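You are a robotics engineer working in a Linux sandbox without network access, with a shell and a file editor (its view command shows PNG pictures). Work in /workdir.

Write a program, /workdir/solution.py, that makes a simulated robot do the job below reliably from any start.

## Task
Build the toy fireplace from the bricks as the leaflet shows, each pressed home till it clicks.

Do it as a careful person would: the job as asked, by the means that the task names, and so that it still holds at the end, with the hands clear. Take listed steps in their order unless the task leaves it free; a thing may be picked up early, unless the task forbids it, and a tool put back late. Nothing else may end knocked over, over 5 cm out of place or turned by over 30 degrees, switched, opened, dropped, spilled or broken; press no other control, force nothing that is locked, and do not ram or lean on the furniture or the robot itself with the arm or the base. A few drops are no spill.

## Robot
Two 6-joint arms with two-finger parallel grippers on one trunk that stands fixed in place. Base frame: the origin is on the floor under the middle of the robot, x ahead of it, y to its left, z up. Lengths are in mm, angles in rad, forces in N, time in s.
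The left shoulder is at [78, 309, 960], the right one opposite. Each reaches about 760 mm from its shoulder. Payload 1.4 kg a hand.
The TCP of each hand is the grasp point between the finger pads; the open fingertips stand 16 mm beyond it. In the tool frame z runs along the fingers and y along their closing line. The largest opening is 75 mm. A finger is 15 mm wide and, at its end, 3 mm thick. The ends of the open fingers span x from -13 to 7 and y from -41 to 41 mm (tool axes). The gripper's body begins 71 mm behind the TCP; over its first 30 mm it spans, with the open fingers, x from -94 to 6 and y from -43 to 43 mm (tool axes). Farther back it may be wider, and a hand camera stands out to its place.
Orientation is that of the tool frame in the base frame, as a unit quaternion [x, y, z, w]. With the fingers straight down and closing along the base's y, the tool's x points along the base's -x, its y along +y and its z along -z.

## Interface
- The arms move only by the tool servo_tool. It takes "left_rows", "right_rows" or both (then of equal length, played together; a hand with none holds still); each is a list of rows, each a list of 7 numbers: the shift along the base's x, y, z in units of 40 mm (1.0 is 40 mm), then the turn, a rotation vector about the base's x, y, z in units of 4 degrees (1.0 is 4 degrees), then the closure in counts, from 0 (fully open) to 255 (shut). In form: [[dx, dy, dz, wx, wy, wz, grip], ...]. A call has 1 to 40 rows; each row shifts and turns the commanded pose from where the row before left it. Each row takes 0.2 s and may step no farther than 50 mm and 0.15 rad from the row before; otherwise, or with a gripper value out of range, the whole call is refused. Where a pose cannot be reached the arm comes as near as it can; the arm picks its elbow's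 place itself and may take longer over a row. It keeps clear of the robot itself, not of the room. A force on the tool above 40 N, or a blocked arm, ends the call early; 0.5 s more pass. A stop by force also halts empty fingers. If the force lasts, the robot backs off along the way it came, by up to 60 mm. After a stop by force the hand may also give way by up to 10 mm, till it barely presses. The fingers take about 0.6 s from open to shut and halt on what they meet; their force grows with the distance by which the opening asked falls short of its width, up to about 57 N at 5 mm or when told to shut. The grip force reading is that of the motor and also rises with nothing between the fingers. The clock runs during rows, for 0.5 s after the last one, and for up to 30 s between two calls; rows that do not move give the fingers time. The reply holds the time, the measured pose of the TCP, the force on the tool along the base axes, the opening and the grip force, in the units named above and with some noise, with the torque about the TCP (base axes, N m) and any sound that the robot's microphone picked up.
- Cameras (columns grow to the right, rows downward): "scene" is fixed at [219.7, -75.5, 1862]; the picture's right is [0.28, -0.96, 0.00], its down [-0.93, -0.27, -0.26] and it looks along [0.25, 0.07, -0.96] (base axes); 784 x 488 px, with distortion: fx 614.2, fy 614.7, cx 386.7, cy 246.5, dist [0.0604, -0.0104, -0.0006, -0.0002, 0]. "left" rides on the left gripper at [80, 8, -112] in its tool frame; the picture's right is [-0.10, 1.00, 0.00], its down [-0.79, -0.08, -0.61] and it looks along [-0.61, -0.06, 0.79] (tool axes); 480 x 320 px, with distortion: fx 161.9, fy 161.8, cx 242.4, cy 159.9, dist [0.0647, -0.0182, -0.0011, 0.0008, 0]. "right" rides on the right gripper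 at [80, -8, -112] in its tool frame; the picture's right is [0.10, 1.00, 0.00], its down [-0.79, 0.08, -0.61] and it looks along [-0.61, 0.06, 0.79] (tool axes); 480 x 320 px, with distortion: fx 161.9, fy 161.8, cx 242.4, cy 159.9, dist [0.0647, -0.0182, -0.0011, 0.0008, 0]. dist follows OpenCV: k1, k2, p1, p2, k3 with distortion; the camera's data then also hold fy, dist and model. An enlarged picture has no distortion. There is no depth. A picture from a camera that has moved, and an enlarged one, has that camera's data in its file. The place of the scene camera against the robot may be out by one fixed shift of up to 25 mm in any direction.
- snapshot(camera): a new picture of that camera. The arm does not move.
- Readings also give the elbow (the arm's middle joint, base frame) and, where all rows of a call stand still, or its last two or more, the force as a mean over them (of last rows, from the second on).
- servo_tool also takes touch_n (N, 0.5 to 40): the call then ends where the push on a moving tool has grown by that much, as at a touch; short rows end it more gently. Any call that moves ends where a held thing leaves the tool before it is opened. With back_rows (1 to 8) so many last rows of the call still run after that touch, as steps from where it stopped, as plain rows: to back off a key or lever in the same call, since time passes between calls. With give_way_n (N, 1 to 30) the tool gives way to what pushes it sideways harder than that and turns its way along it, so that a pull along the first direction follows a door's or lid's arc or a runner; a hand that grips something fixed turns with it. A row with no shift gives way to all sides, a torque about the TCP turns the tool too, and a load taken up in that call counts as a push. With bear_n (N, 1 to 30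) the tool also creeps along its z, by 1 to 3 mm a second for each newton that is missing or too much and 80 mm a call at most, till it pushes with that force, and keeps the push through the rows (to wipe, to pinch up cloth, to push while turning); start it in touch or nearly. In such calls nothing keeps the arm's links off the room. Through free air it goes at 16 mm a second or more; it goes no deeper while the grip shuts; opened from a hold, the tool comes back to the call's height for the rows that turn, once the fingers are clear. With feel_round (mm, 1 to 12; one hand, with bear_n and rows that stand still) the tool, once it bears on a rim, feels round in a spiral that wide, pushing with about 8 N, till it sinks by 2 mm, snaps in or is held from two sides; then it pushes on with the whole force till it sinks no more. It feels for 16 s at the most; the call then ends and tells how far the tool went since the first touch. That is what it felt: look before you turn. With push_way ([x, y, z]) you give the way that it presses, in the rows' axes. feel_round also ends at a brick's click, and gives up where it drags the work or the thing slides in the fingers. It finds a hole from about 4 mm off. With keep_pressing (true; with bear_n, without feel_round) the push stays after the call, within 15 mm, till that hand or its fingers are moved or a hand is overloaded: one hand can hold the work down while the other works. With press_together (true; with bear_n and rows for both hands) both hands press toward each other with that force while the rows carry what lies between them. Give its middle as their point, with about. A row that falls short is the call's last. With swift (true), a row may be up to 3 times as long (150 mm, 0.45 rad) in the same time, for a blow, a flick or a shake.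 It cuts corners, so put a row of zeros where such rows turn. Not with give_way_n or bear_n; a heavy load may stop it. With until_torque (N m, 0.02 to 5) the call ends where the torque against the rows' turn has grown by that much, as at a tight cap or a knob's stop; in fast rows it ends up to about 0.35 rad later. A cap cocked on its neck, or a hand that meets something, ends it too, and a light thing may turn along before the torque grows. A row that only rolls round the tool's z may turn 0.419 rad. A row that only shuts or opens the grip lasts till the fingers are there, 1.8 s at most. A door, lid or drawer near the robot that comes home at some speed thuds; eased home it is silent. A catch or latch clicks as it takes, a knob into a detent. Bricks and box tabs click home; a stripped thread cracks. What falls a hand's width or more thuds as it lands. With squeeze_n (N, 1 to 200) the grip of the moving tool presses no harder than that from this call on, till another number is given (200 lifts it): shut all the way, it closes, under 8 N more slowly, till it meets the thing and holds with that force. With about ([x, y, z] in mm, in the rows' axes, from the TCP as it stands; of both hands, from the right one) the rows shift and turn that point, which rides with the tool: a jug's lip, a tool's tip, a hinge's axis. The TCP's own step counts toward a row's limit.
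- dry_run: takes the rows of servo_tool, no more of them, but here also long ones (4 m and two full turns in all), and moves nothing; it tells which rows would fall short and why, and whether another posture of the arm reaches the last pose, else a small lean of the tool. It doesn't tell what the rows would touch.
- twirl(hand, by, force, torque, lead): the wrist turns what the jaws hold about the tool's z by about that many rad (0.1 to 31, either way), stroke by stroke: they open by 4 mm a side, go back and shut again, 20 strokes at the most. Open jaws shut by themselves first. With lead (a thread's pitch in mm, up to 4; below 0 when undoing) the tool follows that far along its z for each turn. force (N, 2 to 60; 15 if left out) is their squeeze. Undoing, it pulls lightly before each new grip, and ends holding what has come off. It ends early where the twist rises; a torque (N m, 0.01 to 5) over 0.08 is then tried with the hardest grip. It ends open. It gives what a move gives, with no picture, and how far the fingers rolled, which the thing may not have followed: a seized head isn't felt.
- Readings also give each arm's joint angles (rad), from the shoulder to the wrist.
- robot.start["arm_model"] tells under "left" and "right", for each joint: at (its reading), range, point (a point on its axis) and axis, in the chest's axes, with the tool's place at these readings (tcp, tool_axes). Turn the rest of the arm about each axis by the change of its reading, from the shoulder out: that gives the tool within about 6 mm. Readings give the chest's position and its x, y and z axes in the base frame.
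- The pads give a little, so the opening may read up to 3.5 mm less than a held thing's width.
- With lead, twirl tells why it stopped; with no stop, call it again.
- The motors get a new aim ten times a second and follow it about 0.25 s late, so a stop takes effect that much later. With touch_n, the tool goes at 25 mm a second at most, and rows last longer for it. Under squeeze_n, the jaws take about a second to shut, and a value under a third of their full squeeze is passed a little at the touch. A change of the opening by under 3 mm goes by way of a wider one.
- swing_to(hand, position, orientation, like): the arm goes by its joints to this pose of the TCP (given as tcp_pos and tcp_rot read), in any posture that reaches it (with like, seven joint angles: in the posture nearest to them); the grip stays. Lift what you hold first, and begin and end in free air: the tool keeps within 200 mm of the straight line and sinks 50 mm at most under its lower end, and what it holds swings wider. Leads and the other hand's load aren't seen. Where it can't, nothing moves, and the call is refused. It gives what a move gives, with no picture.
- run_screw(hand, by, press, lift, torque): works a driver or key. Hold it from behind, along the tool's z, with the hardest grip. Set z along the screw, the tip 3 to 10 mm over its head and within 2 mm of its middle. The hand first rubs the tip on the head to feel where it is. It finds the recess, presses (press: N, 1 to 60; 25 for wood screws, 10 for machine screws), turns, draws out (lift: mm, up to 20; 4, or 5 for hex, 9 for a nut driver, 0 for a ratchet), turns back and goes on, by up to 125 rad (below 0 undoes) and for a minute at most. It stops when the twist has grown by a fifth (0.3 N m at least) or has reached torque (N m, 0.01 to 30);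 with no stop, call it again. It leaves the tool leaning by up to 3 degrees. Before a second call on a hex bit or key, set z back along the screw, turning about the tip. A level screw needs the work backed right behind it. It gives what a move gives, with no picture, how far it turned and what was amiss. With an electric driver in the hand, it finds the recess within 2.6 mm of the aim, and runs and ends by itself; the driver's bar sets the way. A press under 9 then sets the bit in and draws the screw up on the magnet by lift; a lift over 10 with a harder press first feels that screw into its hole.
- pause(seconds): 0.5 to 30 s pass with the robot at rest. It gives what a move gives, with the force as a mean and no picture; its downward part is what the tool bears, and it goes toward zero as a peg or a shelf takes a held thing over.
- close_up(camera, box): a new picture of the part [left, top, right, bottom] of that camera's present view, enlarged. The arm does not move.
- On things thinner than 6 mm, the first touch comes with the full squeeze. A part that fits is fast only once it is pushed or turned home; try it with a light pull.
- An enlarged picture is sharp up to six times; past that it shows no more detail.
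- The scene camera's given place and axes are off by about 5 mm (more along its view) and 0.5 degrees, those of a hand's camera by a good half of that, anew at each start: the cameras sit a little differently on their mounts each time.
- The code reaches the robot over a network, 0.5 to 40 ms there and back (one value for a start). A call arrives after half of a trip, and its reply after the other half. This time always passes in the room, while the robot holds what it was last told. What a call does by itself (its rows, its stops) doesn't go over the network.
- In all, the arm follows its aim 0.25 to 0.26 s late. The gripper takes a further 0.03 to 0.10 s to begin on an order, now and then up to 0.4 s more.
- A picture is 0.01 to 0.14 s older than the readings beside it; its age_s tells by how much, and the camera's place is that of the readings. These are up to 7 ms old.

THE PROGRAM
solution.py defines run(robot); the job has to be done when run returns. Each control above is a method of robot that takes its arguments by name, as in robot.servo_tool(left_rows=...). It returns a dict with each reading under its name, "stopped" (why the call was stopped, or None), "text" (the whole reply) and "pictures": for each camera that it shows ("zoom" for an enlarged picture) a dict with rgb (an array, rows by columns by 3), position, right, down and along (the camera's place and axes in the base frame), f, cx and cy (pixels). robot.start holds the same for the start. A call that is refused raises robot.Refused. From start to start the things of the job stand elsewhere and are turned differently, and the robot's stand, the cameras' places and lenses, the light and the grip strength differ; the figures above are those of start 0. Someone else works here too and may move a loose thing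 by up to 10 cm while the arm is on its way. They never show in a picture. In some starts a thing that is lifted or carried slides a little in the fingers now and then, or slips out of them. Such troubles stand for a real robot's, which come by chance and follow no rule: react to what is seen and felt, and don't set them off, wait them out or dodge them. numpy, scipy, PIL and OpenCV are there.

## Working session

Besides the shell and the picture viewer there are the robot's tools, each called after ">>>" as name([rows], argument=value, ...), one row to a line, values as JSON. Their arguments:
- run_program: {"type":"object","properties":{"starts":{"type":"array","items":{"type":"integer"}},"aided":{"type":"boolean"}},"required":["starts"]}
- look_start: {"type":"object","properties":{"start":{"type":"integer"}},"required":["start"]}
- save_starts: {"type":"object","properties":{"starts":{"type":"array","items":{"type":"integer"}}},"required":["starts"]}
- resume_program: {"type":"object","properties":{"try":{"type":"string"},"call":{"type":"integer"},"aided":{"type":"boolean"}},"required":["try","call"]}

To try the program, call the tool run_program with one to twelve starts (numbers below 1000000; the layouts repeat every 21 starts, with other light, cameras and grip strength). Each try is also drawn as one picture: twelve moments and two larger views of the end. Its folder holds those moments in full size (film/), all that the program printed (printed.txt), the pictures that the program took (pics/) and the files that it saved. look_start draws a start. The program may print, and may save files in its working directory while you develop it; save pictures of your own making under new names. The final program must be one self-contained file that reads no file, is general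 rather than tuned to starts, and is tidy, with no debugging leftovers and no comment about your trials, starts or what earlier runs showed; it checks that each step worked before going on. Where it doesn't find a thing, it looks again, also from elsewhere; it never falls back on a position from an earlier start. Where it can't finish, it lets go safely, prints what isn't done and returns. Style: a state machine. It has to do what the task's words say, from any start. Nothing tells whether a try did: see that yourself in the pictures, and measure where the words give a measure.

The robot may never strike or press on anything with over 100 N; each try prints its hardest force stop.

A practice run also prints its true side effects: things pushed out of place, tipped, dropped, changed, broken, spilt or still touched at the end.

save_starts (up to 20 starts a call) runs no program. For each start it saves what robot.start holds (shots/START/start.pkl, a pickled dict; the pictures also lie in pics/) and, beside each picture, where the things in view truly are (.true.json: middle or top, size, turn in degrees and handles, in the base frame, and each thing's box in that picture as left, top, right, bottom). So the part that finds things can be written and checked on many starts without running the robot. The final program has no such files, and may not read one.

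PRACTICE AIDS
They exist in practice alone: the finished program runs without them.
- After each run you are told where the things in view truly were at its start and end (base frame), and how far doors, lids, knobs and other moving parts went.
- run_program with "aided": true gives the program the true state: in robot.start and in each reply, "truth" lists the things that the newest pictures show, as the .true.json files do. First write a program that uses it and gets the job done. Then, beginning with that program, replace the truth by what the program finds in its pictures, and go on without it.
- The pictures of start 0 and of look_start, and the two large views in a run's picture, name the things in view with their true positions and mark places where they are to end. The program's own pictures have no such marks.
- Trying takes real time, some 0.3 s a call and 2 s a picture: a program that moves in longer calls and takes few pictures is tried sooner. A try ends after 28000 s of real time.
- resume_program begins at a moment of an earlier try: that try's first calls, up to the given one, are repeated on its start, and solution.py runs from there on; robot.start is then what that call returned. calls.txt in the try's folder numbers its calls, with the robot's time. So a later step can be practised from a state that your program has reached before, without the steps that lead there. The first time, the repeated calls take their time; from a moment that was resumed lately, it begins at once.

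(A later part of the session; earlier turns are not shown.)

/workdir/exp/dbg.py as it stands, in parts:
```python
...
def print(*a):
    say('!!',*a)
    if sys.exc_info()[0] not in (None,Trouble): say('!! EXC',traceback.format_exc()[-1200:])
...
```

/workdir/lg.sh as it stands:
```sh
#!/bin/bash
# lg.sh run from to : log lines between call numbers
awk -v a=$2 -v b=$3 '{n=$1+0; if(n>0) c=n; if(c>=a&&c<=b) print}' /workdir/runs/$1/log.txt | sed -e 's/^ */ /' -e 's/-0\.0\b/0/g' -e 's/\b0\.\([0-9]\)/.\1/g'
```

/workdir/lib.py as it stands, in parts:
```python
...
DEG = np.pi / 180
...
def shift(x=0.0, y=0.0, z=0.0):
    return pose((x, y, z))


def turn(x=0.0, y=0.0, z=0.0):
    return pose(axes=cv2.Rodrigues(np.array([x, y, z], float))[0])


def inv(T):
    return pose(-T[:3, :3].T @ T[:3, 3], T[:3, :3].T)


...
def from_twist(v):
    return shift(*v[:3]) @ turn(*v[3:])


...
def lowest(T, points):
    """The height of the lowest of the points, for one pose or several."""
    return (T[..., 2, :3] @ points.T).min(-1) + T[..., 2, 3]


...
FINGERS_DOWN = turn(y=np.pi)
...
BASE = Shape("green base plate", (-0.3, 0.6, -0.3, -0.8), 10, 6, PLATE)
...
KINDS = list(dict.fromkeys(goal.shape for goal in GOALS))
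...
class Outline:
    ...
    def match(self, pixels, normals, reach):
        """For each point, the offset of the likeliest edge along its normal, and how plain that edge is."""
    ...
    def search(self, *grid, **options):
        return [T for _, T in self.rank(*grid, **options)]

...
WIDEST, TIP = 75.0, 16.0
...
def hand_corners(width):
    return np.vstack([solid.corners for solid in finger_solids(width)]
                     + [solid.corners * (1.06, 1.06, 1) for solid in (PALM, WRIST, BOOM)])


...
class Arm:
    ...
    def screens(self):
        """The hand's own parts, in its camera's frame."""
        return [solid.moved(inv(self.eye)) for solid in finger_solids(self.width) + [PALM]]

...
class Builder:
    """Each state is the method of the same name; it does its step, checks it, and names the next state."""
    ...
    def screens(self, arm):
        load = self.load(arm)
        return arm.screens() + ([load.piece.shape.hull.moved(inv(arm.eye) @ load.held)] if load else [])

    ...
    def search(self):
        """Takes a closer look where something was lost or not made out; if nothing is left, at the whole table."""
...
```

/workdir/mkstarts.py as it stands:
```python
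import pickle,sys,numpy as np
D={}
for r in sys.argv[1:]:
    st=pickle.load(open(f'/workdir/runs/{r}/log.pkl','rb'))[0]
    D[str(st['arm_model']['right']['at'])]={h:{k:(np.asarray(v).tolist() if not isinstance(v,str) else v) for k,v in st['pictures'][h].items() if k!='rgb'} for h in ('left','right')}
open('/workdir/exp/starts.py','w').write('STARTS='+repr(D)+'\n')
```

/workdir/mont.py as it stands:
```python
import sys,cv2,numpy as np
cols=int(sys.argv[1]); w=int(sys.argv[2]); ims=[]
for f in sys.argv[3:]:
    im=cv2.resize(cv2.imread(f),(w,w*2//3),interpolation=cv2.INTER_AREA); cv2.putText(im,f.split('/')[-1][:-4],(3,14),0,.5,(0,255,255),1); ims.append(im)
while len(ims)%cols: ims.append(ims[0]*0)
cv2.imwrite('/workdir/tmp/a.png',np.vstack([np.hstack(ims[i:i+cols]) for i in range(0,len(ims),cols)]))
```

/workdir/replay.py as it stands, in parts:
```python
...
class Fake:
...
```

```bash
cd /workdir && grep -n "===== 1[34]" runs/036_start71/log.txt | head -3; awk '/===== 14/{f=1} f' runs/036_start71/log.txt | cut -c1-200 | head -150
```

```text
380:===== 13 brown 2x4 plate right spin 0 tilt 20 [-6.0 0.0 5.4] [236 156 133] GOAL
388:===== 13 brown 2x4 plate left spin 0 tilt -10 [0.0 0.0 4.2] [238 159 -48] [300 100 60]
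397:===== 13 brown 2x4 plate left spin 0 tilt 0 [0.0 0.0 3.0] [301 100 60] GOAL
===== 14 grey sloped brick right spin 180 tilt 0 [0.0 0.0 9.5] [231 -295 -85] GOAL
    645 sight [0.76] [1.1 -0.5 31.7 0.1 0.1 -0.4] z 0.5
    647 sight [0.72] [-0.2 -0.4 18.9 -0.0 -0.1 0.1] z 0.9
    649 sight [0.73] [0.2 -1.5 0.2 -0.1 -0.1 -0.0] z 0.5
651 PICK -> CARRY
    play 652 right ['stopped in row 13 (right hand): the held thing left the tool; the commanded pose is now the measured one']
652 CARRY -> None
!! CARRY: stopped in row 13 (right hand): the held thing left the tool; the commanded pose is now the measured one
654 RECOVER -> PRESS
    656 gauge [0.77 0.37 0.47] False [0.1 -0.0 -0.1] [419.4 -29.7 741.9] 98.1
656 PRESS -> None
!! PRESS: the grey sloped brick is not seen at its place
658 RECOVER -> CHOOSE
658 CHOOSE -> SEARCH
     662 any ['grey sloped brick'] [557 31 752] [0.67] h -10.7
     663 any ['grey sloped brick'] [583 -45 752] [0.71] h -9.2
     668 id [527 142]
     669 any ['grey sloped brick'] [545 140 753] [0.68] h -11.2
     670 any ['grey sloped brick'] [557 29 753] [0.70] h 1.3
670 SEARCH -> SURVEY
  loose 4 missing ['grey sloped brick'] doubts ['[700 193]', '[185 231]', '[400 -165]', '[527 142]']
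     674 id [529 147]
     675 any ['grey sloped brick'] [564 34 753] [0.64] h -4.1
     676 any ['grey sloped brick'] [409 -160 753] [0.90] h -3.4 grey sloped brick [397.6 -153.4 749.6] lean 140 True
     680 id [528 149]
     684 id [525 146]
700 SURVEY -> CHOOSE
  loose 5 missing [] doubts ['[700 193]', '[185 231]', '[527 142]']
700 CHOOSE -> PICK
===== 14 grey sloped brick right spin 0 tilt 0 [0.7 0.0 11.5] [391 -156 9] [460 -413 -38]
   fallen: w 32 tool 20>20 piece 140>140
    702 sight [0.93] [-23.0 5.3 -25.0 -0.5 -0.3 0.6] z 14.8
    704 sight [0.88] [-14.0 -0.3 -17.4 -0.8 -0.8 0.4] z 15.1
    706 sight [0.87] [0.7 -1.0 0.2 -0.6 -0.2 -0.0] z 15.9
708 PICK -> TUMBLE
    710 hand [0.79] [-0.8 0.1 -0.3 0.5 0.1 -0.0] w 30.9
713 TUMBLE -> CHOOSE
713 CHOOSE -> SEARCH
     717 id [468 -420]
     725 any ['grey sloped brick'] [564 24 752] [0.68] h -11.8
     726 any ['grey sloped brick'] [593 -76 752] [0.72] h -7.4
     727 any ['grey sloped brick'] [612 161 752] [0.67] h -10.6
     736 id [699 194]
     737 any ['grey sloped brick'] [680 183 754] [0.58] h -11.6
737 SEARCH -> SURVEY
  loose 4 missing ['grey sloped brick'] doubts ['[468 -420]', '[142 370]', '[4 479]', '[699 194]']
     741 id [529 142]
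     742 any ['grey sloped brick'] [564 33 753] [0.63] h -19.7
     743 any ['grey sloped brick'] [615 -158 753] [0.70] h -21.6
     744 any ['grey sloped brick'] [593 -68 753] [0.65] h -4.7
     745 any ['grey sloped brick'] [549 140 753] [0.64] h -20.6
     746 any ['grey sloped brick'] [629 164 753] [0.56] h 2.1
     747 any ['grey sloped brick'] [716 155 753] [0.58] h -20.9
     751 id [528 146]
     752 any ['grey sloped brick'] [678 186 753] [0.58] h -11.3
     753 any ['grey sloped brick'] [632 176 753] [0.38] h -5.9
     754 any ['grey sloped brick'] [539 128 753] [0.60] h -21.7
     758 any ['grey sloped brick'] [532 608 754] [0.46] h -7.8
     759 any ['grey sloped brick'] [530 130 754] [0.69] h -1.4
     760 any ['grey sloped brick'] [403 70 754] [0.70] h 3.0
     764 any ['grey sloped brick'] [569 -4 754] [0.75] h -2.2 grey sloped brick [562.3 -1.0 765.6] lean 53 True
     765 any ['grey sloped brick'] [576 153 754] [0.69] h -16.8
     766 any ['grey sloped brick'] [559 32 754] [0.71] h -12.5
     767 any ['grey sloped brick'] [649 182 754] [0.92] h 4.4
     768 any ['grey sloped brick'] [183 -300 754] [0.53] h -18.4
     769 any ['grey sloped brick'] [413 59 754] [0.77] h -13.7
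     780 id [467 -421]
     784 id [467 -419]
784 SURVEY -> CHOOSE
  loose 5 missing [] doubts ['[468 -420]', '[142 370]', '[4 479]', '[699 194]', '[529 142]']
784 CHOOSE -> PICK
===== 14 grey sloped brick right spin 0 tilt 0 [-6.5 -9.3 11.7] [554 -3 48] [455 -183 68]
   fallen: w 23 tool 37>55 piece 53>35
    787 sight [0.57] [-33.7 24.7 -0.1 0.2 -0.1 0.2] z 17.2
    787 sight  [-33.7 24.7 -0.1 0.2 -0.1 0.2] z 17.2
787 PICK -> None
!! PICK: the grey sloped brick is not where it was
789 RECOVER -> CHOOSE
789 CHOOSE -> SEARCH
     793 any ['grey sloped brick'] [562 21 753] [0.54] h -10.4
     794 any ['grey sloped brick'] [588 -57 753] [0.61] h -7.9
     798 id [465 -421]
     799 id [649 -259]
     800 any ['grey sloped brick'] [639 -239 752] [0.69] h -10.2
     801 any ['grey sloped brick'] [459 -429 752] [0.88] h -1.1 grey sloped brick [461.1 -420.1 749.4] lean 140 True
801 SEARCH -> CHOOSE
  loose 5 missing [] doubts ['[142 370]', '[4 479]', '[699 194]', '[529 142]', '[649 -259]']
801 CHOOSE -> PICK
===== 14 grey sloped brick right spin 0 tilt 0 [1.9 0.0 10.3] [461 -413 -38] [460 -411 -81]
   fallen: w 32 tool 30>50 piece 140>60
    804 sight [0.51] [-20.1 -0.2 -24.1 0.3 -0.4 -0.1] z 15.6
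    804 sight  [-20.1 -0.2 -24.1 0.3 -0.4 -0.1] z 15.6
804 PICK -> None
!! PICK: the grey sloped brick is not where it was
806 RECOVER -> CHOOSE
806 CHOOSE -> SEARCH
     810 id [471 -420]
     811 any ['grey sloped brick'] [464 -428 754] [0.90] h 0.2 grey sloped brick [460.8 -419.9 749.3] lean 139 True
811 SEARCH -> CHOOSE
  loose 5 missing [] doubts ['[142 370]', '[4 479]', '[699 194]', '[529 142]', '[649 -259]']
811 CHOOSE -> PICK
===== 14 grey sloped brick right spin 0 tilt 0 [-5.9 0.0 10.3] [461 -413 -40] [460 -411 -81]
   fallen: w 32 tool 29>50 piece 139>60
    814 sight [0.40] [-21.7 -1.3 -24.0 0.2 -0.3 0.2] z 15.4
    814 sight  [-21.7 -1.3 -24.0 0.2 -0.3 0.2] z 15.4
814 PICK -> None
!! PICK: the grey sloped brick is not where it was
!! Not done: grey sloped brick, grey sloped brick, grey 2x2 brick, yellow round brick, yellow round brick
817 WITHDRAW -> DONE
```

```bash
cd /workdir && ls runs/036_start71/*.jpg | awk -F/ '$3>"0700"' | tr '\n' ' '; ./py mont.py 4 490 runs/036_start71/{0676_any,0702_sight,0706_sight,0710_hand,0764_any,0767_any,0787_sight,0801_any,0804_sight,0811_any,0814_sight,0725_any}.jpg
```

```text
runs/036_start71/0702_sight.jpg runs/036_start71/0704_sight.jpg runs/036_start71/0706_sight.jpg runs/036_start71/0710_hand.jpg runs/036_start71/0725_any.jpg runs/036_start71/0726_any.jpg runs/036_start71/0727_any.jpg runs/036_start71/0737_any.jpg runs/036_start71/0742_any.jpg runs/036_start71/0743_any.jpg runs/036_start71/0744_any.jpg runs/036_start71/0745_any.jpg runs/036_start71/0746_any.jpg runs/036_start71/0747_any.jpg runs/036_start71/0752_any.jpg runs/036_start71/0753_any.jpg runs/036_start71/0754_any.jpg runs/036_start71/0758_any.jpg runs/036_start71/0759_any.jpg runs/036_start71/0760_any.jpg runs/036_start71/0764_any.jpg runs/036_start71/0765_any.jpg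 runs/036_start71/0766_any.jpg runs/036_start71/0767_any.jpg runs/036_start71/0768_any.jpg runs/036_start71/0769_any.jpg runs/036_start71/0787_sight.jpg runs/036_start71/0793_any.jpg runs/036_start71/0794_any.jpg runs/036_start71/0800_any.jpg runs/036_start71/0801_any.jpg runs/036_start71/0804_sight.jpg runs/036_start71/0811_any.jpg runs/036_start71/0814_sight.jpg 
```

View /workdir/tmp/a.png

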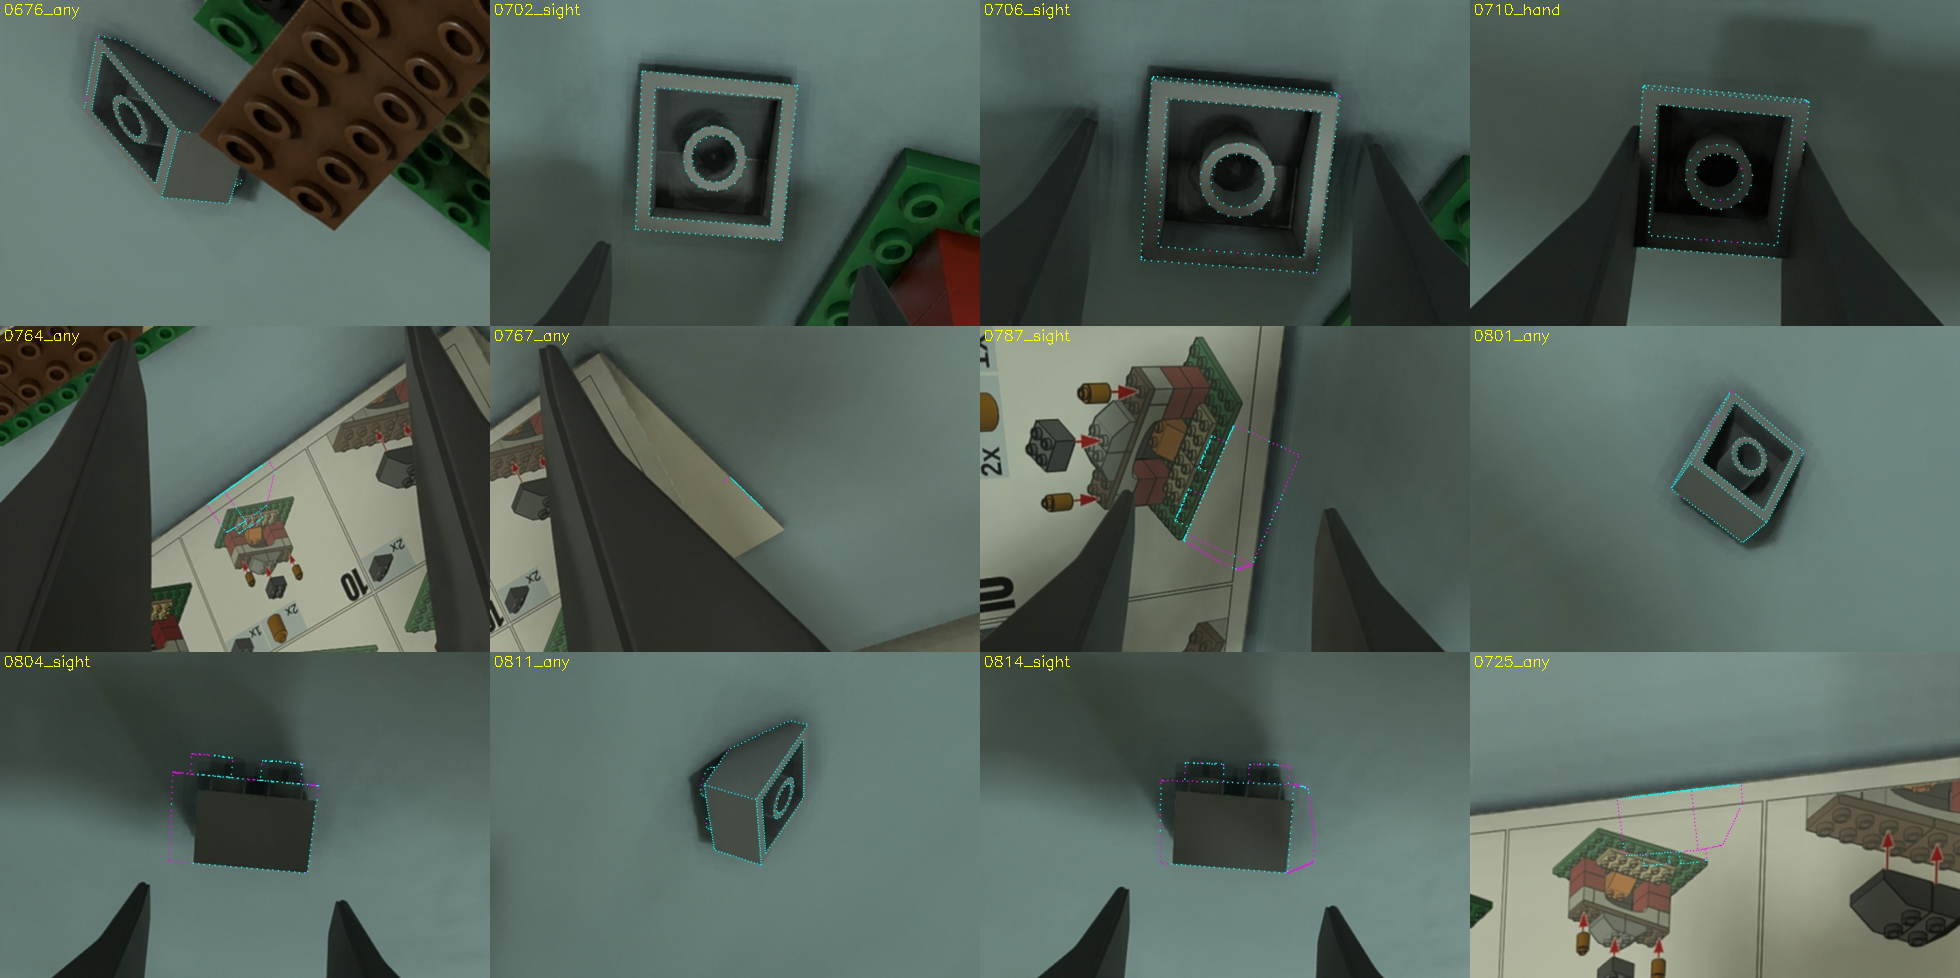

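```bash
cd /workdir && cat replay.py; cat mkrestore.py; cat exp/restore.py | cut -c1-200 | tail -50; cat dev.py | head -60
```

```text
"""replay.py RUN : runs lib's Builder on the logged replies, records the insertions -> tmp/ins_RUN.pkl"""
from dev import *
class End(BaseException): pass
class Fake:
    class Refused(Exception): pass
    def __init__(s,run): s.start,s.L=load(run); s.n=0
    def __getattr__(s,name):
        def f(**k):
            if s.n>=len(s.L): raise End
            n,kk,r=s.L[s.n]; s.n+=1
            if n!=name: print('diverged at',s.n,n,name); raise End
            r=dict(r)
            if r.get('pictures'): r['pictures']={c:dict(p,rgb=cv2.imread(p['file'])[:,:,::-1]) for c,p in r['pictures'].items()}
            return r
        return f
def hook(cls,name,after):
    old=getattr(cls,name)
    def new(self,*a,**k):
        r=old(self,*a,**k); after(self,r,*a,**k); return r
    setattr(cls,name,new)
if __name__=='__main__':
    run=sys.argv[1]; F=Fake(run); E=[]
    def g(b,r,*a,**k):
        m=b.move; arm=m.arm
        E.append(dict(t='gauge',n=F.n,off=r,move=id(m),goal=GOALS.index(m.goal),holding=m.holding,tilt=m.grasp and m.grasp.tilt,cam=inv(b.base)@arm.camera,target=m.target,piece=inv(arm.eye)@m.held,built=[GOALS.index(x) for x in b.site.built],eye=arm.eye,width=arm.width,force=arm.force,base=b.base,caller=sys._getframe(2).f_code.co_name,clicked=b.clicked,side=arm.side,read=arm.read))
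    hook(Builder,'gauge',g)
    hook(Builder,'nudge',lambda b,r,a,p:E.append(dict(t='nudge',n=F.n,aside=a)))
    hook(Builder,'push_home',lambda b,r,k:E.append(dict(t='rock' if k else 'push',n=F.n,clicked=b.clicked)))
    hook(Builder,'choose',lambda b,r:E.append(dict(t='choose',n=F.n)))
    try: Builder(F).run()
    except End: pass
    print(run,F.n,len(F.L)); pickle.dump(E,open(f'tmp/ins_{run}.pkl','wb'))
# mkrestore.py run:call:mode ... ; mode done = current goal counts as built with one click short; mode held = piece in hand on its studs
from dev import *
import base64,zlib,re
D={}
for a in sys.argv[1:]:
    run,call,mode=a.split(':'); st,SN=snaps(run); n,S=[x for x in SN if x[0]<=int(call)][-1]; S=dict(S,mode=mode)
    for line in open(f'/workdir/runs/{run}/log.txt'):
        m=re.match(r'\s*(\d+) ',line)
        if m and int(m[1])>int(call): break
        h=re.match(r'===== (\d+) (.*) (left|right) spin (\S+) tilt (\S+) \[(.*?)\] \[(.*?)\]',line)
        if h: S['head']=h[2],h[3],int(h[4]),int(h[5]),np.array(h[6].split(),float),np.array(h[7].split(),float)
        g=re.search(r'F \S+ \[(.*?)\] (\S+)',line)
        hh=re.search(r' hand \[.*?\] \[(.*?)\]',line)
        if hh: S['H']=np.array(hh[1].split(),float)[:3]
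        if g: v=np.array(g[1].split(),float); S['plate']=shift(v[0],v[1],S['level'])@turn(z=float(g[2])*DEG)
    D[str(st['arm_model']['right']['at'])]=S
os.system('cd /workdir; ./py mkstarts.py '+' '.join(a.split(':')[0] for a in sys.argv[1:]))
open('/workdir/exp/restore.py','w').write('import base64,zlib\nSTATES=pickle.loads(zlib.decompress(base64.b64decode(%r)))\n'%base64.b64encode(zlib.compress(pickle.dumps(D)))+'''
def main(b):
    S=STATES[str(REC.start['arm_model']['right']['at'])]
    for a in b.arms: a.errors,a.eye,a.table_colour,a.opening=S['arms'][a.side]; a.opening=a.width
    s=b.site=Site(b.arms,S['plate']); s.table.top=np.unpackbits(S['top']).reshape(s.table.top.shape); s.table.outline(S['plate'])
    s.built=[GOALS[k] for k in S['built']]; s.loose=[Piece(KINDS[k],p) for k,p in S['loose']]
    b.base,b.plate_lost=S['plate'],False; b.sounds+=['click']*len(s.built); b.latched_before=b.latched
    name,side,spin,tilt,tip,at=S['head']; arm=[a for a in b.arms if a.side==side][0]; b.out={arm}
    piece=min(s.loose,key=lambda p:norm(p.middle[:2]-at[:2])); sh=piece.shape
    goal=min([g for g in GOALS if g.shape is sh and g not in s.built],key=lambda g:norm((b.base@g.place-arm.tool)[:2,3])+g.place[2,3])
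    grasp=min([g for g in grasps_of(sh) if (g.spin,g.tilt)==(spin,tilt)],key=lambda g:norm(carry(g.tool,UP*TIP)-tip))
    target=nearest_twin(goal.place,inv(b.base)@arm.tool@inv(grasp.tool),sh.period)
    m=b.move=Move(arm,piece,grasp,piece.place,50,target,grasp.width+9,goal); m.placed=True; m.held=inv(grasp.tool)
    def first():
        b.find_plate=lambda: Builder.find_plate(b)
        if S['mode']=='held': arm.opening=0; m.holding=True; b.let_go(60); return State.CHECK
        if S['mode']=='slip': arm.opening=0; m.holding=True; m.placed=False; return State.RECOVER
        if S['mode']=='carry': arm.opening=0; m.holding=True; m.placed=False; m.held=m.held@shift(*S.get('H',(0,0,0))); return State.CARRY
        if S['mode']=='choose': return State.CHOOSE
        if S['mode']=='check': return State.CHECK
        if S['mode']=='stuck': m.placed=False; return State.RECOVER
        if S['mode']=='retake': m.chances=3; return State.RETAKE
        return b.tick_off()
    b.find_plate=first; n=len(s.built)+1
    def choose():
        if b.latched>=n: raise Stop
        return Builder.choose(b)
    b.choose=choose; CFG['calls']=330
    b.run()
CFG['main']=main
''')
import base64,zlib
STATES=pickle.loads(zlib.decompress(base64.b64decode(b'eJzt3Ql802TjB/CWbnSAMECY4EEnKiDCGDcI8lTweikCgniAKAM6igw3xsYhYMM50KGoQQUPUNE/oiIqKqKSIIgXIK+83vgSnMi7V15WDqFAaf5J2vRKnidPkm3d5Pl9PrLZ5rvnTJqrLZWyf

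def main(b):
    S=STATES[str(REC.start['arm_model']['right']['at'])]
    for a in b.arms: a.errors,a.eye,a.table_colour,a.opening=S['arms'][a.side]; a.opening=a.width
    s=b.site=Site(b.arms,S['plate']); s.table.top=np.unpackbits(S['top']).reshape(s.table.top.shape); s.table.outline(S['plate'])
    s.built=[GOALS[k] for k in S['built']]; s.loose=[Piece(KINDS[k],p) for k,p in S['loose']]
    b.base,b.plate_lost=S['plate'],False; b.sounds+=['click']*len(s.built); b.latched_before=b.latched
    name,side,spin,tilt,tip,at=S['head']; arm=[a for a in b.arms if a.side==side][0]; b.out={arm}
    piece=min(s.loose,key=lambda p:norm(p.middle[:2]-at[:2])); sh=piece.shape
    goal=min([g for g in GOALS if g.shape is sh and g not in s.built],key=lambda g:norm((b.base@g.place-arm.tool)[:2,3])+g.place[2,3])
    grasp=min([g for g in grasps_of(sh) if (g.spin,g.tilt)==(spin,tilt)],key=lambda g:norm(carry(g.tool,UP*TIP)-tip))
    target=nearest_twin(goal.place,inv(b.base)@arm.tool@inv(grasp.tool),sh.period)
    m=b.move=Move(arm,piece,grasp,piece.place,50,target,grasp.width+9,goal); m.placed=True; m.held=inv(grasp.tool)
    def first():
        b.find_plate=lambda: Builder.find_plate(b)
        if S['mode']=='held': arm.opening=0; m.holding=True; b.let_go(60); return State.CHECK
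        if S['mode']=='slip': arm.opening=0; m.holding=True; m.placed=False; return State.RECOVER
        if S['mode']=='carry': arm.opening=0; m.holding=True; m.placed=False; m.held=m.held@shift(*S.get('H',(0,0,0))); return State.CARRY
        if S['mode']=='choose': return State.CHOOSE
        if S['mode']=='check': return State.CHECK
        if S['mode']=='stuck': m.placed=False; return State.RECOVER
        if S['mode']=='retake': m.chances=3; return State.RETAKE
        return b.tick_off()
    b.find_plate=first; n=len(s.built)+1
    def choose():
        if b.latched>=n: raise Stop
        return Builder.choose(b)
    b.choose=choose; CFG['calls']=330
    b.run()
CFG['main']=main
import sys; sys.path.insert(0,'/workdir')
from lib import *
import lib
import pickle,time,types,json,glob,os
exec(open('/workdir/exp/rec.py').read())
def load(run):
    st,L=pickle.load(open(f'/workdir/runs/{run}/log.pkl','rb'))
    fs=sorted([f for f in glob.glob(f'/workdir/runs/{run}/pics/*.png') if not os.path.basename(f).startswith('000')],key=lambda f:int(os.path.basename(f).split('_')[0]))
    i=0
    for n,k,r in L:
        for c,p in (r.get('pictures') or {}).items():
            p['file']=fs[i] if i<len(fs) else None; i+=1
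    if i!=len(fs): print('pictures',i,'files',len(fs))
    return st,L
def getpic(r):
    p=list(r['pictures'].values())[0]
    return Picture(dict(p,rgb=cv2.imread(p['file'])[:,:,::-1]))
def survey(run):
    st,L=load(run); o=pickle.load(open(f'/workdir/runs/{run}/out.pkl','rb'))
    A={h:Arm(types.SimpleNamespace(start=st),h,[]) for h in ('left','right')}
    for h,a in A.items(): a.errors,a.eye=o['arms'][h]; a.width=46
    V=[]
    for d in o['pics']:
        p=getpic(L[d['call']][2]); a=A[d['side']]; V.append((d,p,a.camera_at(p.read@inv(a.mount)),a.screens()))
    return A,o['B'],V,st
def ids(run):
    st,L=load(run); S,I=pickle.load(open(f'/workdir/runs/{run}/snap.pkl','rb'))
    return {n:(getpic(L[n-1][2]),cam,[Solid(*s) for s in sc],col,place) for n,cam,sc,col,place in I}
def sheet(ims,cols,name='a'):
    ims=list(ims)
    while len(ims)%cols: ims.append(ims[0]*0)
    cv2.imwrite(f'/workdir/tmp/{name}.png',np.vstack([np.hstack(ims[i:i+cols]) for i in range(0,len(ims),cols)]))
def label(im,t): im=np.ascontiguousarray(im); cv2.putText(im,t,(3,14),0,.5,(0,255,255),1); return im
def drops(run):
    st,L=load(run); S,D,T,off=pickle.load(open(f'/workdir/runs/{run}/drop.pkl','rb'))
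    for d in D: d['pic']=getpic(L[d['n']-1][2]); d['screens']=[Solid(*s) for s in d['screens']]
    return S,D,T,off,st
@functools.lru_cache(None)
def snaps(run):
    return pickle.load(open(f'/workdir/runs/{run}/log.pkl','rb'))[0],pickle.load(open(f'/workdir/runs/{run}/snap.pkl','rb'))[0]
def site_of(st,S):
    A=[Arm(types.SimpleNamespace(start=st),h,[]) for h in ('right','left')]
    for a in A: a.errors,a.eye,a.table_colour,a.opening=S['arms'][a.side]
    s=Site(A,S['plate']); s.table=Table(S['level']); s.table.top=np.unpackbits(S['top']).reshape(s.table.top.shape); s.table.outline(S['plate'])
    s.built=[GOALS[k] for k in S['built']]; s.loose=[Piece(KINDS[k],p,lean_of(p)>.01 or p[2,3]>S['level']+5) for k,p in S['loose']]
    return s
```

```bash
cd /workdir && cat > tmp/r71.py <<'E'
import sys; sys.path.insert(0,'/workdir')
from replay import *
run=sys.argv[1]; F=Fake(run); E=[]
os_=Builder.sight
def sight(b,span):
    m=b.move; st=m.start.copy()
    try: return os_(b,span)
    finally:
        if m.piece.shape is not BASE: E.append(dict(t='sight',n=F.n,span=span,start=st,kind=KINDS.index(m.piece.shape),fallen=m.piece.fallen,cam=m.arm.camera,screens=[(s.corners,s.planes) for s in m.arm.screens()]))
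Builder.sight=sight
osf=Builder.seek_fallen
def sf(b,arm,pictures,kind):
    s=b.site
    E.append(dict(t='seek',n=F.n,pictures=pictures,side=arm.side,read=arm.read,width=arm.width,plate=s.plate.place,loose=[(KINDS.index(p.shape),p.place) for p in s.loose],doubts=list(s.doubts)))
    return osf(b,arm,pictures,kind)
Builder.seek_fallen=sf
try: Builder(F).run()
except End: pass
print(F.n,len(F.L)); pickle.dump(E,open(f'tmp/r_{run}.pkl','wb'))
E
(time ./py tmp/r71.py 036_start71) > tmp/r71.out 2>&1 &
(./py replay.py 036_start72) > tmp/r72.out 2>&1 &
nproc; ./lg.sh 036_start72 630 800 | cut -c1-170
```

```text
2
 630 sight [.87] [0 1.7 -.1 .4 .1 0] z -.9
 632 PICK -> CARRY
 634 hand [.84] [.0 .1 1.9 -.2 -.2 .1] w 30.9
 635 model [.86] [496.4 -210.8 742.5] 71.3
 638 gauge [.88 .81] [2.31 .53 10.87] [.2 .0 -.1] [496.0 -211.1 742.6] 71.3 H [-.2 .1 2.1 -.1 -.1 .1]
 638 CARRY -> SEAT
 640 gauge [.88 .85] [-.40 .17 5.84] [.4 .2 -.2] [496.2 -210.9 742.8] 71.3 H [-.5 .1 2.4 .0 .1 0]
 642 gauge [.88 .85] [-1.37 -.45 4.80] [-.2 1.0 .3] [495.8 -210.3 741.5] 71.3 H [-.5 .1 2.5 .1 .6 .1]
 643 nudge [.30 .10 .00] .3
 644 gauge [.87 .84] [-1.01 -.37 4.68] [-.1 .9 .3] [495.3 -210.5 741.1] 71.3 H [-.4 .1 2.5 .2 1.4 .0]
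 645 nudge [.39 .20 .00] .4
 646 gauge [.87 .83] [-.93 -.44 4.32] [.1 1.1 .1] [495.5 -210.2 741.1] 71.3 H [-.3 .1 2.5 .3 2.3 .0]
 647 push 13 []
 648 gauge [.88 .79 .84] [-.01 -.34 3.18] [-.2 .5 .3] [494.8 -210.2 740.3] 71.4 H [.4 .1 1.6 .2 3.0 .1]
 649 nudge [-.08 .34 .00] .3
 650 gauge [.88 .81] [-1.55 1.77 3.64] [.4 1.0 .3] [495.3 -210.7 741.0] 71.3 H [.1 .1 1.9 .2 3.4 .1]
 651 nudge [.35 -.02 .00] .3
 652 gauge [.88 .85] [-2.03 1.59 4.34] [.0 1.4 .2] [495.2 -210.4 741.0] 71.3 H [-.5 .1 2.8 .2 4.2 .0]
 653 nudge [.45 -.09 .00] .5
 654 gauge [.88 .85] [-1.88 1.34 4.44] [.0 1.1 0] [495.0 -210.8 740.9] 71.3 H [-.6 .1 2.9 .2 4.8 0]
 655 push 13 []
 656 gauge [.88 .84] [-1.70 1.38 4.16] [.1 1.2 .1] [494.6 -210.6 739.8] 71.4 H [-.5 .1 3.0 .2 5.9 .0]
 659 gauge [.88 .85] [-2.75 -.19 6.80] [-.2 .8 .0] [495.5 -211.2 742.4] 71.5 H [-.7 .1 3.2 .2 6.3 -.1]
 661 gauge [.87 .86] [-1.52 -.44 6.16] [-.2 .5 .1] [495.8 -211.3 742.6] 71.5 H [-.9 .1 3.4 .2 6.6 0]
 663 gauge [.87 .83] [.27 -1.30 7.81] [-.2 .1 .2] [495.3 -211.1 742.0] 71.4 H [-1.0 .1 3.6 .3 6.7 .0]
 665 gauge [.87 .85] [-.53 -.47 5.69] [-.1 .4 .2] [494.6 -211.1 741.1] 71.4 H [-1.2 .0 3.7 .2 6.8 .0]
 666 nudge [.17 .27 .00] .3
 667 gauge [.88 .85] [-.78 -.33 5.55] [.0 .3 .2] [494.5 -211.0 740.8] 71.4 H [-1.0 .0 3.6 .2 6.9 0]
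 668 nudge [.32 .25 .00] .4
 669 gauge [.88 .85] [-.37 .22 5.09] [.1 .6 .2] [494.4 -211.1 740.8] 71.4 H [-.9 .1 3.4 .2 7.3 0]
 670 push 13 []
 671 gauge [.87 .81] [.22 .31 4.09] [.2 1.0 .0] [494.2 -210.6 739.9] 71.6 H [-.5 .1 3.1 .2 8.5 0]
 672 nudge [-.01 -.15 .00] .2
 673 gauge [.87 .83] [.10 .50 4.53] [-.2 .9 .4] [494.4 -211.2 740.7] 71.5 H [-.7 .1 3.4 .3 9.1 0]
 674 push 13 []
 675 gauge [.87 .82] [.37 .50 4.11] [.2 1.0 .3] [494.2 -210.7 739.9] 71.5 H [-.5 .2 3.4 .3 10.2 0]
 676 nudge [-.06 -.19 .00] .2
 677 gauge [.88 .83] [.21 .59 4.26] [-.1 1.1 .4] [494.5 -211.2 740.5] 71.5 H [-.7 .1 3.6 .3 11.0 -.1]
 678 push 13 []
 679 gauge [.88 .82] [.47 .66 4.12] [.1 1.0 .3] [494.0 -211.6 739.6] 71.4 H [-.5 .1 3.6 .3 12.2 0]
 680 nudge [-.12 -.28 .00] .3
 681 gauge [.88 .84] [-.11 .47 4.87] [-.1 .4 .1] [494.3 -211.8 740.5] 71.4 H [-.9 .1 3.9 .4 12.7 0]
 682 push 13 []
 683 gauge [.88 .82] [.24 .51 4.21] [.1 1.0 .1] [494.2 -211.7 739.9] 71.4 H [-.6 .1 3.9 .4 13.9 0]
 686 gauge [.87 .84] [-.80 1.25 8.32] [.2 1.0 .1] [495.7 -211.9 742.4] 71.4 H [-.9 .1 4.1 .4 14.3 .0]
 688 gauge [.87 .84] [-.54 .17 6.89] [-.1 .6 .0] [495.3 -211.4 742.0] 71.4 H [-1.1 .1 4.3 .3 14.5 .0]
 690 gauge [.88 .85] [-.49 .35 5.56] [-.1 .2 .2] [494.5 -211.5 740.6] 71.4 H [-1.2 .1 4.6 .4 14.7 .0]
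 691 nudge [.19 -.26 .00] .3
 692 gauge [.88 .85] [-.39 .31 5.66] [-.2 0 .2] [494.4 -211.8 740.8] 71.4 H [-1.3 .1 4.5 .4 14.8 .1]
 693 push 13 []
 694 gauge [.88 .81] [.39 .38 4.19] [.1 1.0 .1] [494.0 -212.3 739.9] 71.4 H [-.7 .2 4.2 .4 16.1 .1]
 695 nudge [-.18 -.29 .00] .3
 696 gauge [.87 .85] [-1.31 .14 4.78] [.0 .5 .3] [494.5 -211.7 740.8] 71.5 H [-.9 .1 4.3 .4 16.5 -.1]
 697 nudge [.29 -.17 .00] .3
 698 gauge [.88 .85] [-1.80 -.29 5.20] [-.1 .3 .1] [494.3 -211.1 740.6] 71.6 H [-1.1 .1 4.5 .4 16.7 .0]
 699 nudge [.38 -.11 .00] .4
 700 gauge [.88 .85] [-1.53 -.19 5.19] [-.1 .4 .3] [494.3 -211.8 740.3] 71.5 H [-1.1 .1 4.6 .4 16.9 .0]
 701 nudge [.47 -.07 .00] .5
 702 gauge [.88 .85] [-1.46 -.26 5.40] [-.1 .1 .3] [494.0 -211.6 740.3] 71.5 H [-1.1 .1 4.6 .4 17.0 .0]
 703 push 13 []
 704 gauge [.88 .81] [-.65 -.07 4.24] [.3 1.0 -.1] [493.8 -210.2 739.6] 71.6 H [-.6 .2 4.3 .5 18.3 -.1]
 707 gauge [.88 .83] [-.75 -.31 8.16] [-.2 .8 .4] [495.2 -211.7 742.1] 71.5 H [-.9 .2 4.5 .5 18.7 .1]
 709 gauge [.88 .84] [-1.11 .19 6.75] [-.3 .5 .2] [495.4 -211.6 742.0] 71.5 H [-1.1 .1 4.9 .5 18.9 .0]
 711 gauge [.88 .84] [.37 -1.24 8.38] [-.3 .0 .2] [495.1 -211.6 741.5] 71.4 H [-1.2 .1 4.9 .5 19.0 .1]
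 713 gauge [.88 .85] [-.20 -.32 5.86] [-.1 -.3 .1] [494.3 -212.2 740.3] 71.4 H [-1.3 .1 5.1 .4 19.0 .1]
 714 nudge [-.04 .32 .00] .3
 715 gauge [.88 .85] [-.26 -.39 5.69] [-.1 0 .0] [494.0 -212.3 740.1] 71.4 H [-1.4 .1 5.2 .5 19.2 .1]
 716 push 13 []
 717 gauge [.88 .83] [.41 -.35 4.43] [.0 1.1 -.1] [493.5 -211.8 739.2] 71.5 H [-.9 .1 4.9 .6 20.9 .0]
 718 nudge [-.28 .22 .00] .4
 719 gauge [.89 .84] [-.38 -.12 5.09] [-.2 .5 .2] [493.9 -211.7 740.2] 71.5 H [-1.1 .1 5.1 .5 21.4 .0]
 720 push 13 []
 721 gauge [.89 .83] [-.02 -.19 4.42] [0 1.0 -.1] [494.0 -212.3 739.4] 71.4 H [-.8 .2 5.0 .6 22.8 0]
 722 nudge [-.20 .42 .00] .5
 723 gauge [.89 .85] [-.48 -.02 5.09] [.1 .4 .3] [494.0 -212.5 740.0] 71.4 H [-1.0 .1 5.2 .6 23.2 0]
 724 push 13 []
 725 gauge [.88 .84] [-.24 -.02 4.57] [.1 .9 .1] [493.7 -212.5 739.2] 71.4 H [-.8 .2 5.2 .7 24.6 -.1]
 726 nudge [.21 .17 .00] .3
 727 gauge [.89 .84] [-.70 -.04 5.25] [.0 .4 .3] [494.0 -212.3 739.7] 71.4 H [-1.1 .1 5.5 .6 25.0 .0]
 728 push 13 []
 729 gauge [.89 .83] [-.57 -.09 4.86] [.1 .9 .1] [493.4 -211.8 738.9] 71.5 H [-1.0 .1 5.6 .6 26.2 0]
 730 nudge [.23 .21 .00] .3
 731 gauge [.89 .86] [-.76 -.23 5.45] [.2 .2 -.1] [493.5 -211.5 739.7] 71.5 H [-1.2 .1 5.8 .5 26.5 .0]
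 732 push 13 []
 733 gauge [.88 .82] [-.71 -.21 5.15] [.3 .7 -.1] [493.3 -210.7 739.3] 71.6 H [-1.1 .1 5.8 .5 27.5 .0]
 736 gauge [.88 .85] [-.01 .47 7.98] [.4 .3 -.1] [495.3 -212.1 742.0] 71.4 H [-1.1 .1 5.8 .5 27.8 .1]
 736 SEAT -> None
 !! SEAT: the brown 2x4 plate does not go onto its studs
 738 RECOVER -> CARRY
 740 hand [.86] [-1.4 .0 6.2 .5 28.0 .1] w 30.7
 741 model [.87] [494.8 -210.8 741.3] 71.6
 744 gauge [.88 .86] [2.35 .21 10.22] [.0 .2 .1] [494.9 -210.3 741.5] 71.7 H [-1.3 .1 6.2 .4 28.0 .0]
 744 CARRY -> SEAT
 746 gauge [.89 .85] [1.93 .83 5.62] [-.1 -.5 .2] [495.1 -212.2 741.8] 71.4 H [-1.5 .0 6.3 .4 27.9 .0]
 748 gauge [.88 .86] [.57 .23 5.89] [-.1 -.3 0] [494.8 -211.6 741.9] 71.5 H [-1.5 .0 6.4 .4 27.9 0]
 750 gauge [.89 .85] [.50 .40 5.47] [.2 -.1 .1] [493.9 -212.2 740.4] 71.5 H [-1.5 .0 6.4 .4 27.9 0]
 751 nudge [-.27 -.17 .00] .3
 752 gauge [.89 .85] [.61 .48 5.30] [.2 .0 .1] [494.0 -212.6 740.2] 71.7 H [-1.5 .0 6.3 .3 27.9 0]
 753 nudge [-.37 -.23 .00] .4
 754 gauge [.89 .85] [.62 .51 5.14] [-.1 0 0] [494.6 -213.4 740.4] 71.9 H [-1.4 .0 6.3 .4 27.8 0]
 755 nudge [-.45 -.33 .00] .6
 756 gauge [.88 .85] [.76 .51 5.18] [0 -.1 -.2] [495.1 -215.3 740.3] 72.2 H [-1.3 .0 6.2 .4 27.8 0]
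 757 nudge [-.55 -.40 .00] .7
 758 gauge [.89 .85] [.84 .55 5.05] [-.2 .3 -.4] [496.2 -216.8 740.3] 72.9 H [-1.3 .1 6.1 .5 27.8 0]
 759 nudge [-.64 -.49 .00] .8
 760 gauge [.89 .84] [.82 .61 4.93] [-.4 .6 -.3] [497.8 -219.2 740.0] 73.4 H [-1.3 .1 6.1 .5 27.9 0]
 761 push 13 []
 762 gauge [.89 .85] [.85 .51 4.76] [0 -.5 -.1] [497.8 -220.2 739.4] 73.5 H [-1.3 .1 6.1 .5 27.8 0]
 765 gauge [.88 .85] [.81 .01 8.09] [.3 -.1 0] [499.1 -219.7 741.8] 73.5 H [-1.3 .1 6.0 .6 28.1 0]
 767 gauge [.89 .85] [-.49 .20 6.87] [-.1 .2 -.1] [499.3 -218.4 742.0] 73.6 H [-1.2 .1 6.0 .5 28.1 0]
 769 gauge [.88 .84] [-.10 -1.07 5.65] [-.1 .2 .1] [498.1 -219.5 740.7] 73.5 H [-1.4 .1 6.1 .5 28.0 .0]
 770 nudge [-.02 .32 .00] .3
 771 gauge [.89 .85] [-1.01 -.10 5.54] [.1 .2 -.2] [497.5 -219.2 740.5] 73.8 H [-1.4 .1 6.2 .5 27.9 0]
 772 nudge [.30 .12 .00] .3
 773 gauge [.89 .85] [-.63 -.01 5.51] [-.1 .2 .1] [497.2 -218.9 740.3] 73.8 H [-1.4 .1 6.1 .5 28.0 0]
 774 push 13 []
 775 gauge [.88 .83] [-.40 .32 4.72] [-.2 1.2 .4] [497.1 -220.2 739.4] 73.6 H [-1.1 .1 6.0 .5 28.9 -.1]
 776 nudge [.20 -.19 .00] .3
 777 gauge [.88 .84] [-.53 .51 5.23] [.4 .6 .3] [497.3 -220.4 739.9] 73.6 H [-1.1 .1 6.0 .7 29.1 -.1]
 778 push 13 []
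 779 gauge [.88 .83] [-.53 .48 4.91] [0 .9 .2] [497.2 -220.2 739.1] 73.6 H [-1.1 .1 6.1 .7 29.9 -.1]
 780 nudge [.29 -.22 .00] .4
 781 gauge [.88 .84] [-.53 .51 5.25] [.4 .5 .2] [497.6 -220.2 739.9] 73.6 H [-1.1 .2 6.1 .8 30.1 -.1]
 782 push 13 []
 783 gauge [.88 .83] [-.51 .50 5.00] [.1 .7 .1] [497.1 -220.2 739.2] 73.6 H [-1.1 .1 6.1 .8 30.8 -.1]
 784 nudge [.29 -.34 .00] .4
 785 gauge [.88 .85] [-.50 .60 5.31] [.0 .3 .6] [498.3 -219.3 740.1] 73.3 H [-1.1 .1 6.1 .8 31.0 -.1]
 786 push 13 []
 787 gauge [.88 .84] [-.41 .48 5.08] [.0 .6 .2] [498.2 -219.3 739.2] 73.3 H [-.9 .1 6.0 .8 31.6 -.1]
 790 gauge [.88 .85] [-.47 .17 9.11] [-.1 .5 .1] [499.4 -218.3 741.7] 73.4 H [-1.1 .1 6.2 .9 31.6 -.2]
 792 gauge [.88 .86] [.17 -.13 9.06] [-.1 .5 .1] [499.2 -218.0 741.3] 73.4 H [-1.3 .1 6.4 .9 31.7 -.2]
 794 gauge [.88 .83] [.95 .42 5.60] [0 -.4 .0] [498.3 -219.4 740.3] 73.3 H [-1.3 .1 6.5 .9 31.7 -.2]
 795 nudge [-.30 -.11 .00] .3
 796 gauge [.88 .83] [.99 .49 5.27] [0 -.5 -.1] [498.7 -220.8 740.0] 73.6 H [-1.3 .1 6.5 .9 31.6 -.3]
 797 nudge [-.39 -.20 .00] .4
 798 gauge [.87 .83] [1.12 .51 5.27] [.0 -.2 -.1] [499.4 -222.2 740.1] 74.1 H [-1.3 .1 6.4 .9 31.6 -.3]
 799 nudge [-.48 -.28 .00] .6
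 800 gauge [.87 .83] [1.24 .51 5.21] [-.1 -.3 -.3] [500.1 -222.8 740.3] 74.8 H [-1.2 .1 6.3 .9 31.7 -.3]
```

```bash
cd /workdir && ./lg.sh 036_start72 910 975 | cut -c1-150; cat tmp/r71.out tmp/r72.out; ./st.py 036 | grep -A0 start72 | cut -c250-500
```

```text
 910 nudge [-.53 -.36 .00] .6
 911 gauge [.86 .82] [.30 .63 5.51] [.1 -.1 .1] [515.8 -243.5 739.2] 79.8 H [-.7 .2 5.9 1.1 34.6 -.3]
 912 push 13 []
 913 gauge [.86 .82] [.31 .59 5.55] [.2 -.3 .0] [515.3 -243.7 738.3] 79.8 H [-.7 .2 5.9 1.1 35.0 -.3]
 917 model [.86] [516.9 -241.4 741.5] 79.9
 918 gauge [.86 .83] [-.06 1.20 8.38] [.4 -.3 -.1] [516.8 -241.6 741.8] 79.9 H [-.9 .2 6.2 1.1 35.1 -.4]
 918 gauge  [-.06 1.20 8.38] [.4 -.3 -.1] [516.8 -241.6 741.8] 79.9 H [-.9 .2 6.2 1.1 35.1 -.4]
 918 SEAT -> None
 !! SEAT: the brown 2x4 plate does not go onto its studs
 920 RECOVER -> SET_DOWN
 922 hand [.87] [-1.3 .2 6.7 1.2 35.2 -.2] w 30.8
 926 sight [.88] [5.2 -.2 31.9 -2.1 -35.7 .0] z -.9
 926 SET_DOWN -> CHOOSE
 926 CHOOSE -> PICK
 ===== 13 brown 2x4 plate right spin 0 tilt 0 [.0 .0 3.0] [463 -423 60] GOAL
 928 sight [.91] [1.3 -.4 33.7 -.4 -.3 -.1] z -1.3
 930 sight [.90] [.7 -.1 12.9 .1 -.1 -.1] z -1.3
 932 sight [.89] [.5 .2 -.1 .1 -.1 0] z -1.4
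 934 PICK -> CARRY
 936 hand [.83] [.2 .1 1.2 0 -.1 .1] w 30.5
 937 model [.84] [517.1 -243.1 742.2] 79.7
 940 gauge [.87 .82] [2.11 .04 11.30] [.1 .5 .0] [517.3 -243.3 742.4] 79.7 H [.0 .1 1.4 .1 .0 .1]
 940 CARRY -> SEAT
 942 gauge [.87 .84] [-.48 .82 5.53] [.4 .2 -.2] [517.4 -243.5 743.0] 79.7 H [-.2 .1 1.6 .2 .2 .1]
 944 gauge [.87 .85] [-.58 .45 6.71] [.2 .2 .2] [517.2 -243.6 742.4] 79.7 H [-.3 .1 1.8 .3 .3 .1]
 946 gauge [.87 .85] [-.48 -.03 5.33] [.0 .2 .1] [516.6 -243.0 741.3] 79.7 H [-.4 .1 1.9 .3 .5 .1]
 947 nudge [.32 .01 .00] .3
 948 gauge [.87 .84] [1.87 -.47 3.02] [.0 -.2 .2] [516.3 -243.2 741.6] 79.7 H [-.2 .1 1.7 .4 1.0 .1]
 949 nudge [-.25 .08 .00] .3
 950 gauge [.87 .85] [.43 .11 2.31] [.6 .4 .0] [513.5 -243.3 741.7] 79.7 H [-.3 .1 1.8 .4 1.2 .1]
 951 push 14 ['click']
 954 SEAT -> CHECK
 955 gauge [.87 .90 .90] [.18 .08 -.66] [.2 0 0] [514.6 -243.9 743.2] 79.6
 955 CHECK -> CHOOSE
 955 CHOOSE -> PICK
 ===== 14 grey sloped brick right spin 180 tilt 0 [.0 .0 9.5] [397 -515 146] GOAL
 957 sight [.72] [-2.8 .8 34.0 .2 .0 -.2] z -.1
 959 sight [.70] [-1.0 .8 19.2 .2 .0 -.2] z -.4
 961 sight [.69] [-.2 1.2 -.4 .2 0 .1] z .2
 963 PICK -> CARRY
 965 hand [.81] [-.6 .0 2.7 .0 -1.3 -.1] w 30.5
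 966 model [.86] [513.9 -243.6 741.7] 79.7
 968 gauge [.87 .84] [.51 .15 11.39] [-.2 .4 .0] [513.7 -244.3 741.4] 79.6 H [-.6 0 2.7 .1 -1.3 -.1]
 968 CARRY -> SEAT
 970 gauge [.87 .84] [.59 .09 7.53] [-.2 .0 -.1] [513.5 -245.1 741.3] 79.5 H [-.6 0 2.7 .1 -1.3 0]
 972 gauge [.88 .84] [.15 .12 2.70] [0 -.2 .2] [513.3 -244.8 740.8] 79.5 H [-.6 0 2.8 .1 -1.2 0]
 973 push 14 []
 974 gauge [.88 .85] [.15 .17 .17] [.4 -.2 .2] [513.0 -245.4 740.1] 79.5 H [-.6 -.1 2.8 .1 -1.1 -.1]
 975 rock 14 []
nnpnn!nnnnnpnnnnnpnnnnpnpnpnnpnpnp! bro:nnP gre:pr|P gre:pOR gre:P yel~: yel:pOnP yel~: yel:P
```

```bash
cd /workdir && cat > tmp/tips.py <<'E'
import sys; sys.path.insert(0,'/workdir')
from dev import *
R=collections.defaultdict(list)
for f in sorted(glob.glob('runs/03[046]_*/log.txt')):
    cur=None
    for l in open(f):
        h=re.match(r'===== (\d+) (.*) (left|right) spin (\S+) tilt (\S+) \[(.*?)\] \[(.*?)\] (GOAL)?',l)
        if h:
            cur=None
            if h[8] and 'plate' in h[2]:
                tip=np.array(h[6].split(),float); spin,tilt=int(h[4]),int(h[5])
                tool=shift(*tip)@turn(z=spin*DEG)@turn(y=-tilt*DEG)@FINGERS_DOWN@shift(z=-TIP)
                cur=dict(f=f,tool=tool,t=[],n=0); R[h[2]].append(cur)
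        m=re.search(r' H \[(.*?)\]',l)
        if cur and m:
            H=from_twist(np.array(m[1].split(),float)*[1,1,1,DEG,DEG,DEG]); cur['t'].append(lowest(inv(H)@cur['tool'],hand_corners(31)))
for k,v in R.items():
    v=[c for c in v if c['t']]
    print(k,len(v),np.percentile([c['t'][0] for c in v],[0,5,25,50,75,100]))
    print(sorted([(round(c['t'][0],1).item(),round(c['t'][-1],1).item(),len(c['t'])) for c in v])[:22])
E
./py tmp/tips.py; cat tmp/r71.out
```

```text
beige 2x3 plate 70 [0.84 1.54 2.07 2.69 3.27 4.72]
[(0.8, 0.7, 3), (1.5, 1.3, 4), (1.5, 1.4, 3), (1.5, 1.4, 4), (1.5, 1.4, 4), (1.6, 1.3, 4), (1.6, 1.4, 3), (1.7, 1.2, 3), (1.7, 1.7, 3), (1.8, 2.0, 3), (1.9, 1.7, 3), (1.9, 1.8, 4), (2.0, 1.8, 5), (2.0, 1.9, 3), (2.0, 1.9, 6), (2.0, 2.0, 3), (2.0, 2.0, 4), (2.1, 2.0, 4), (2.1, 2.1, 4), (2.1, 2.1, 4), (2.2, 2.1, 3), (2.2, 2.2, 3)]
brown 2x4 plate 71 [0.85 1.64 2.32 2.59 3.05 4.35]
[(0.9, -6.2, 129), (1.4, 1.2, 4), (1.4, 1.2, 4), (1.6, 0.9, 6), (1.7, 1.6, 3), (2.0, 1.5, 6), (2.0, 1.7, 3), (2.1, 1.9, 3), (2.1, 2.0, 3), (2.1, 2.0, 7), (2.1, 2.1, 3), (2.1, 2.1, 3), (2.1, 2.2, 3), (2.2, 1.6, 4), (2.2, 1.9, 4), (2.2, 2.1, 6), (2.2, 2.2, 4), (2.3, 1.8, 7), (2.3, 2.2, 3), (2.3, 2.2, 9), (2.3, 2.3, 7), (2.4, 2.1, 3)]
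```

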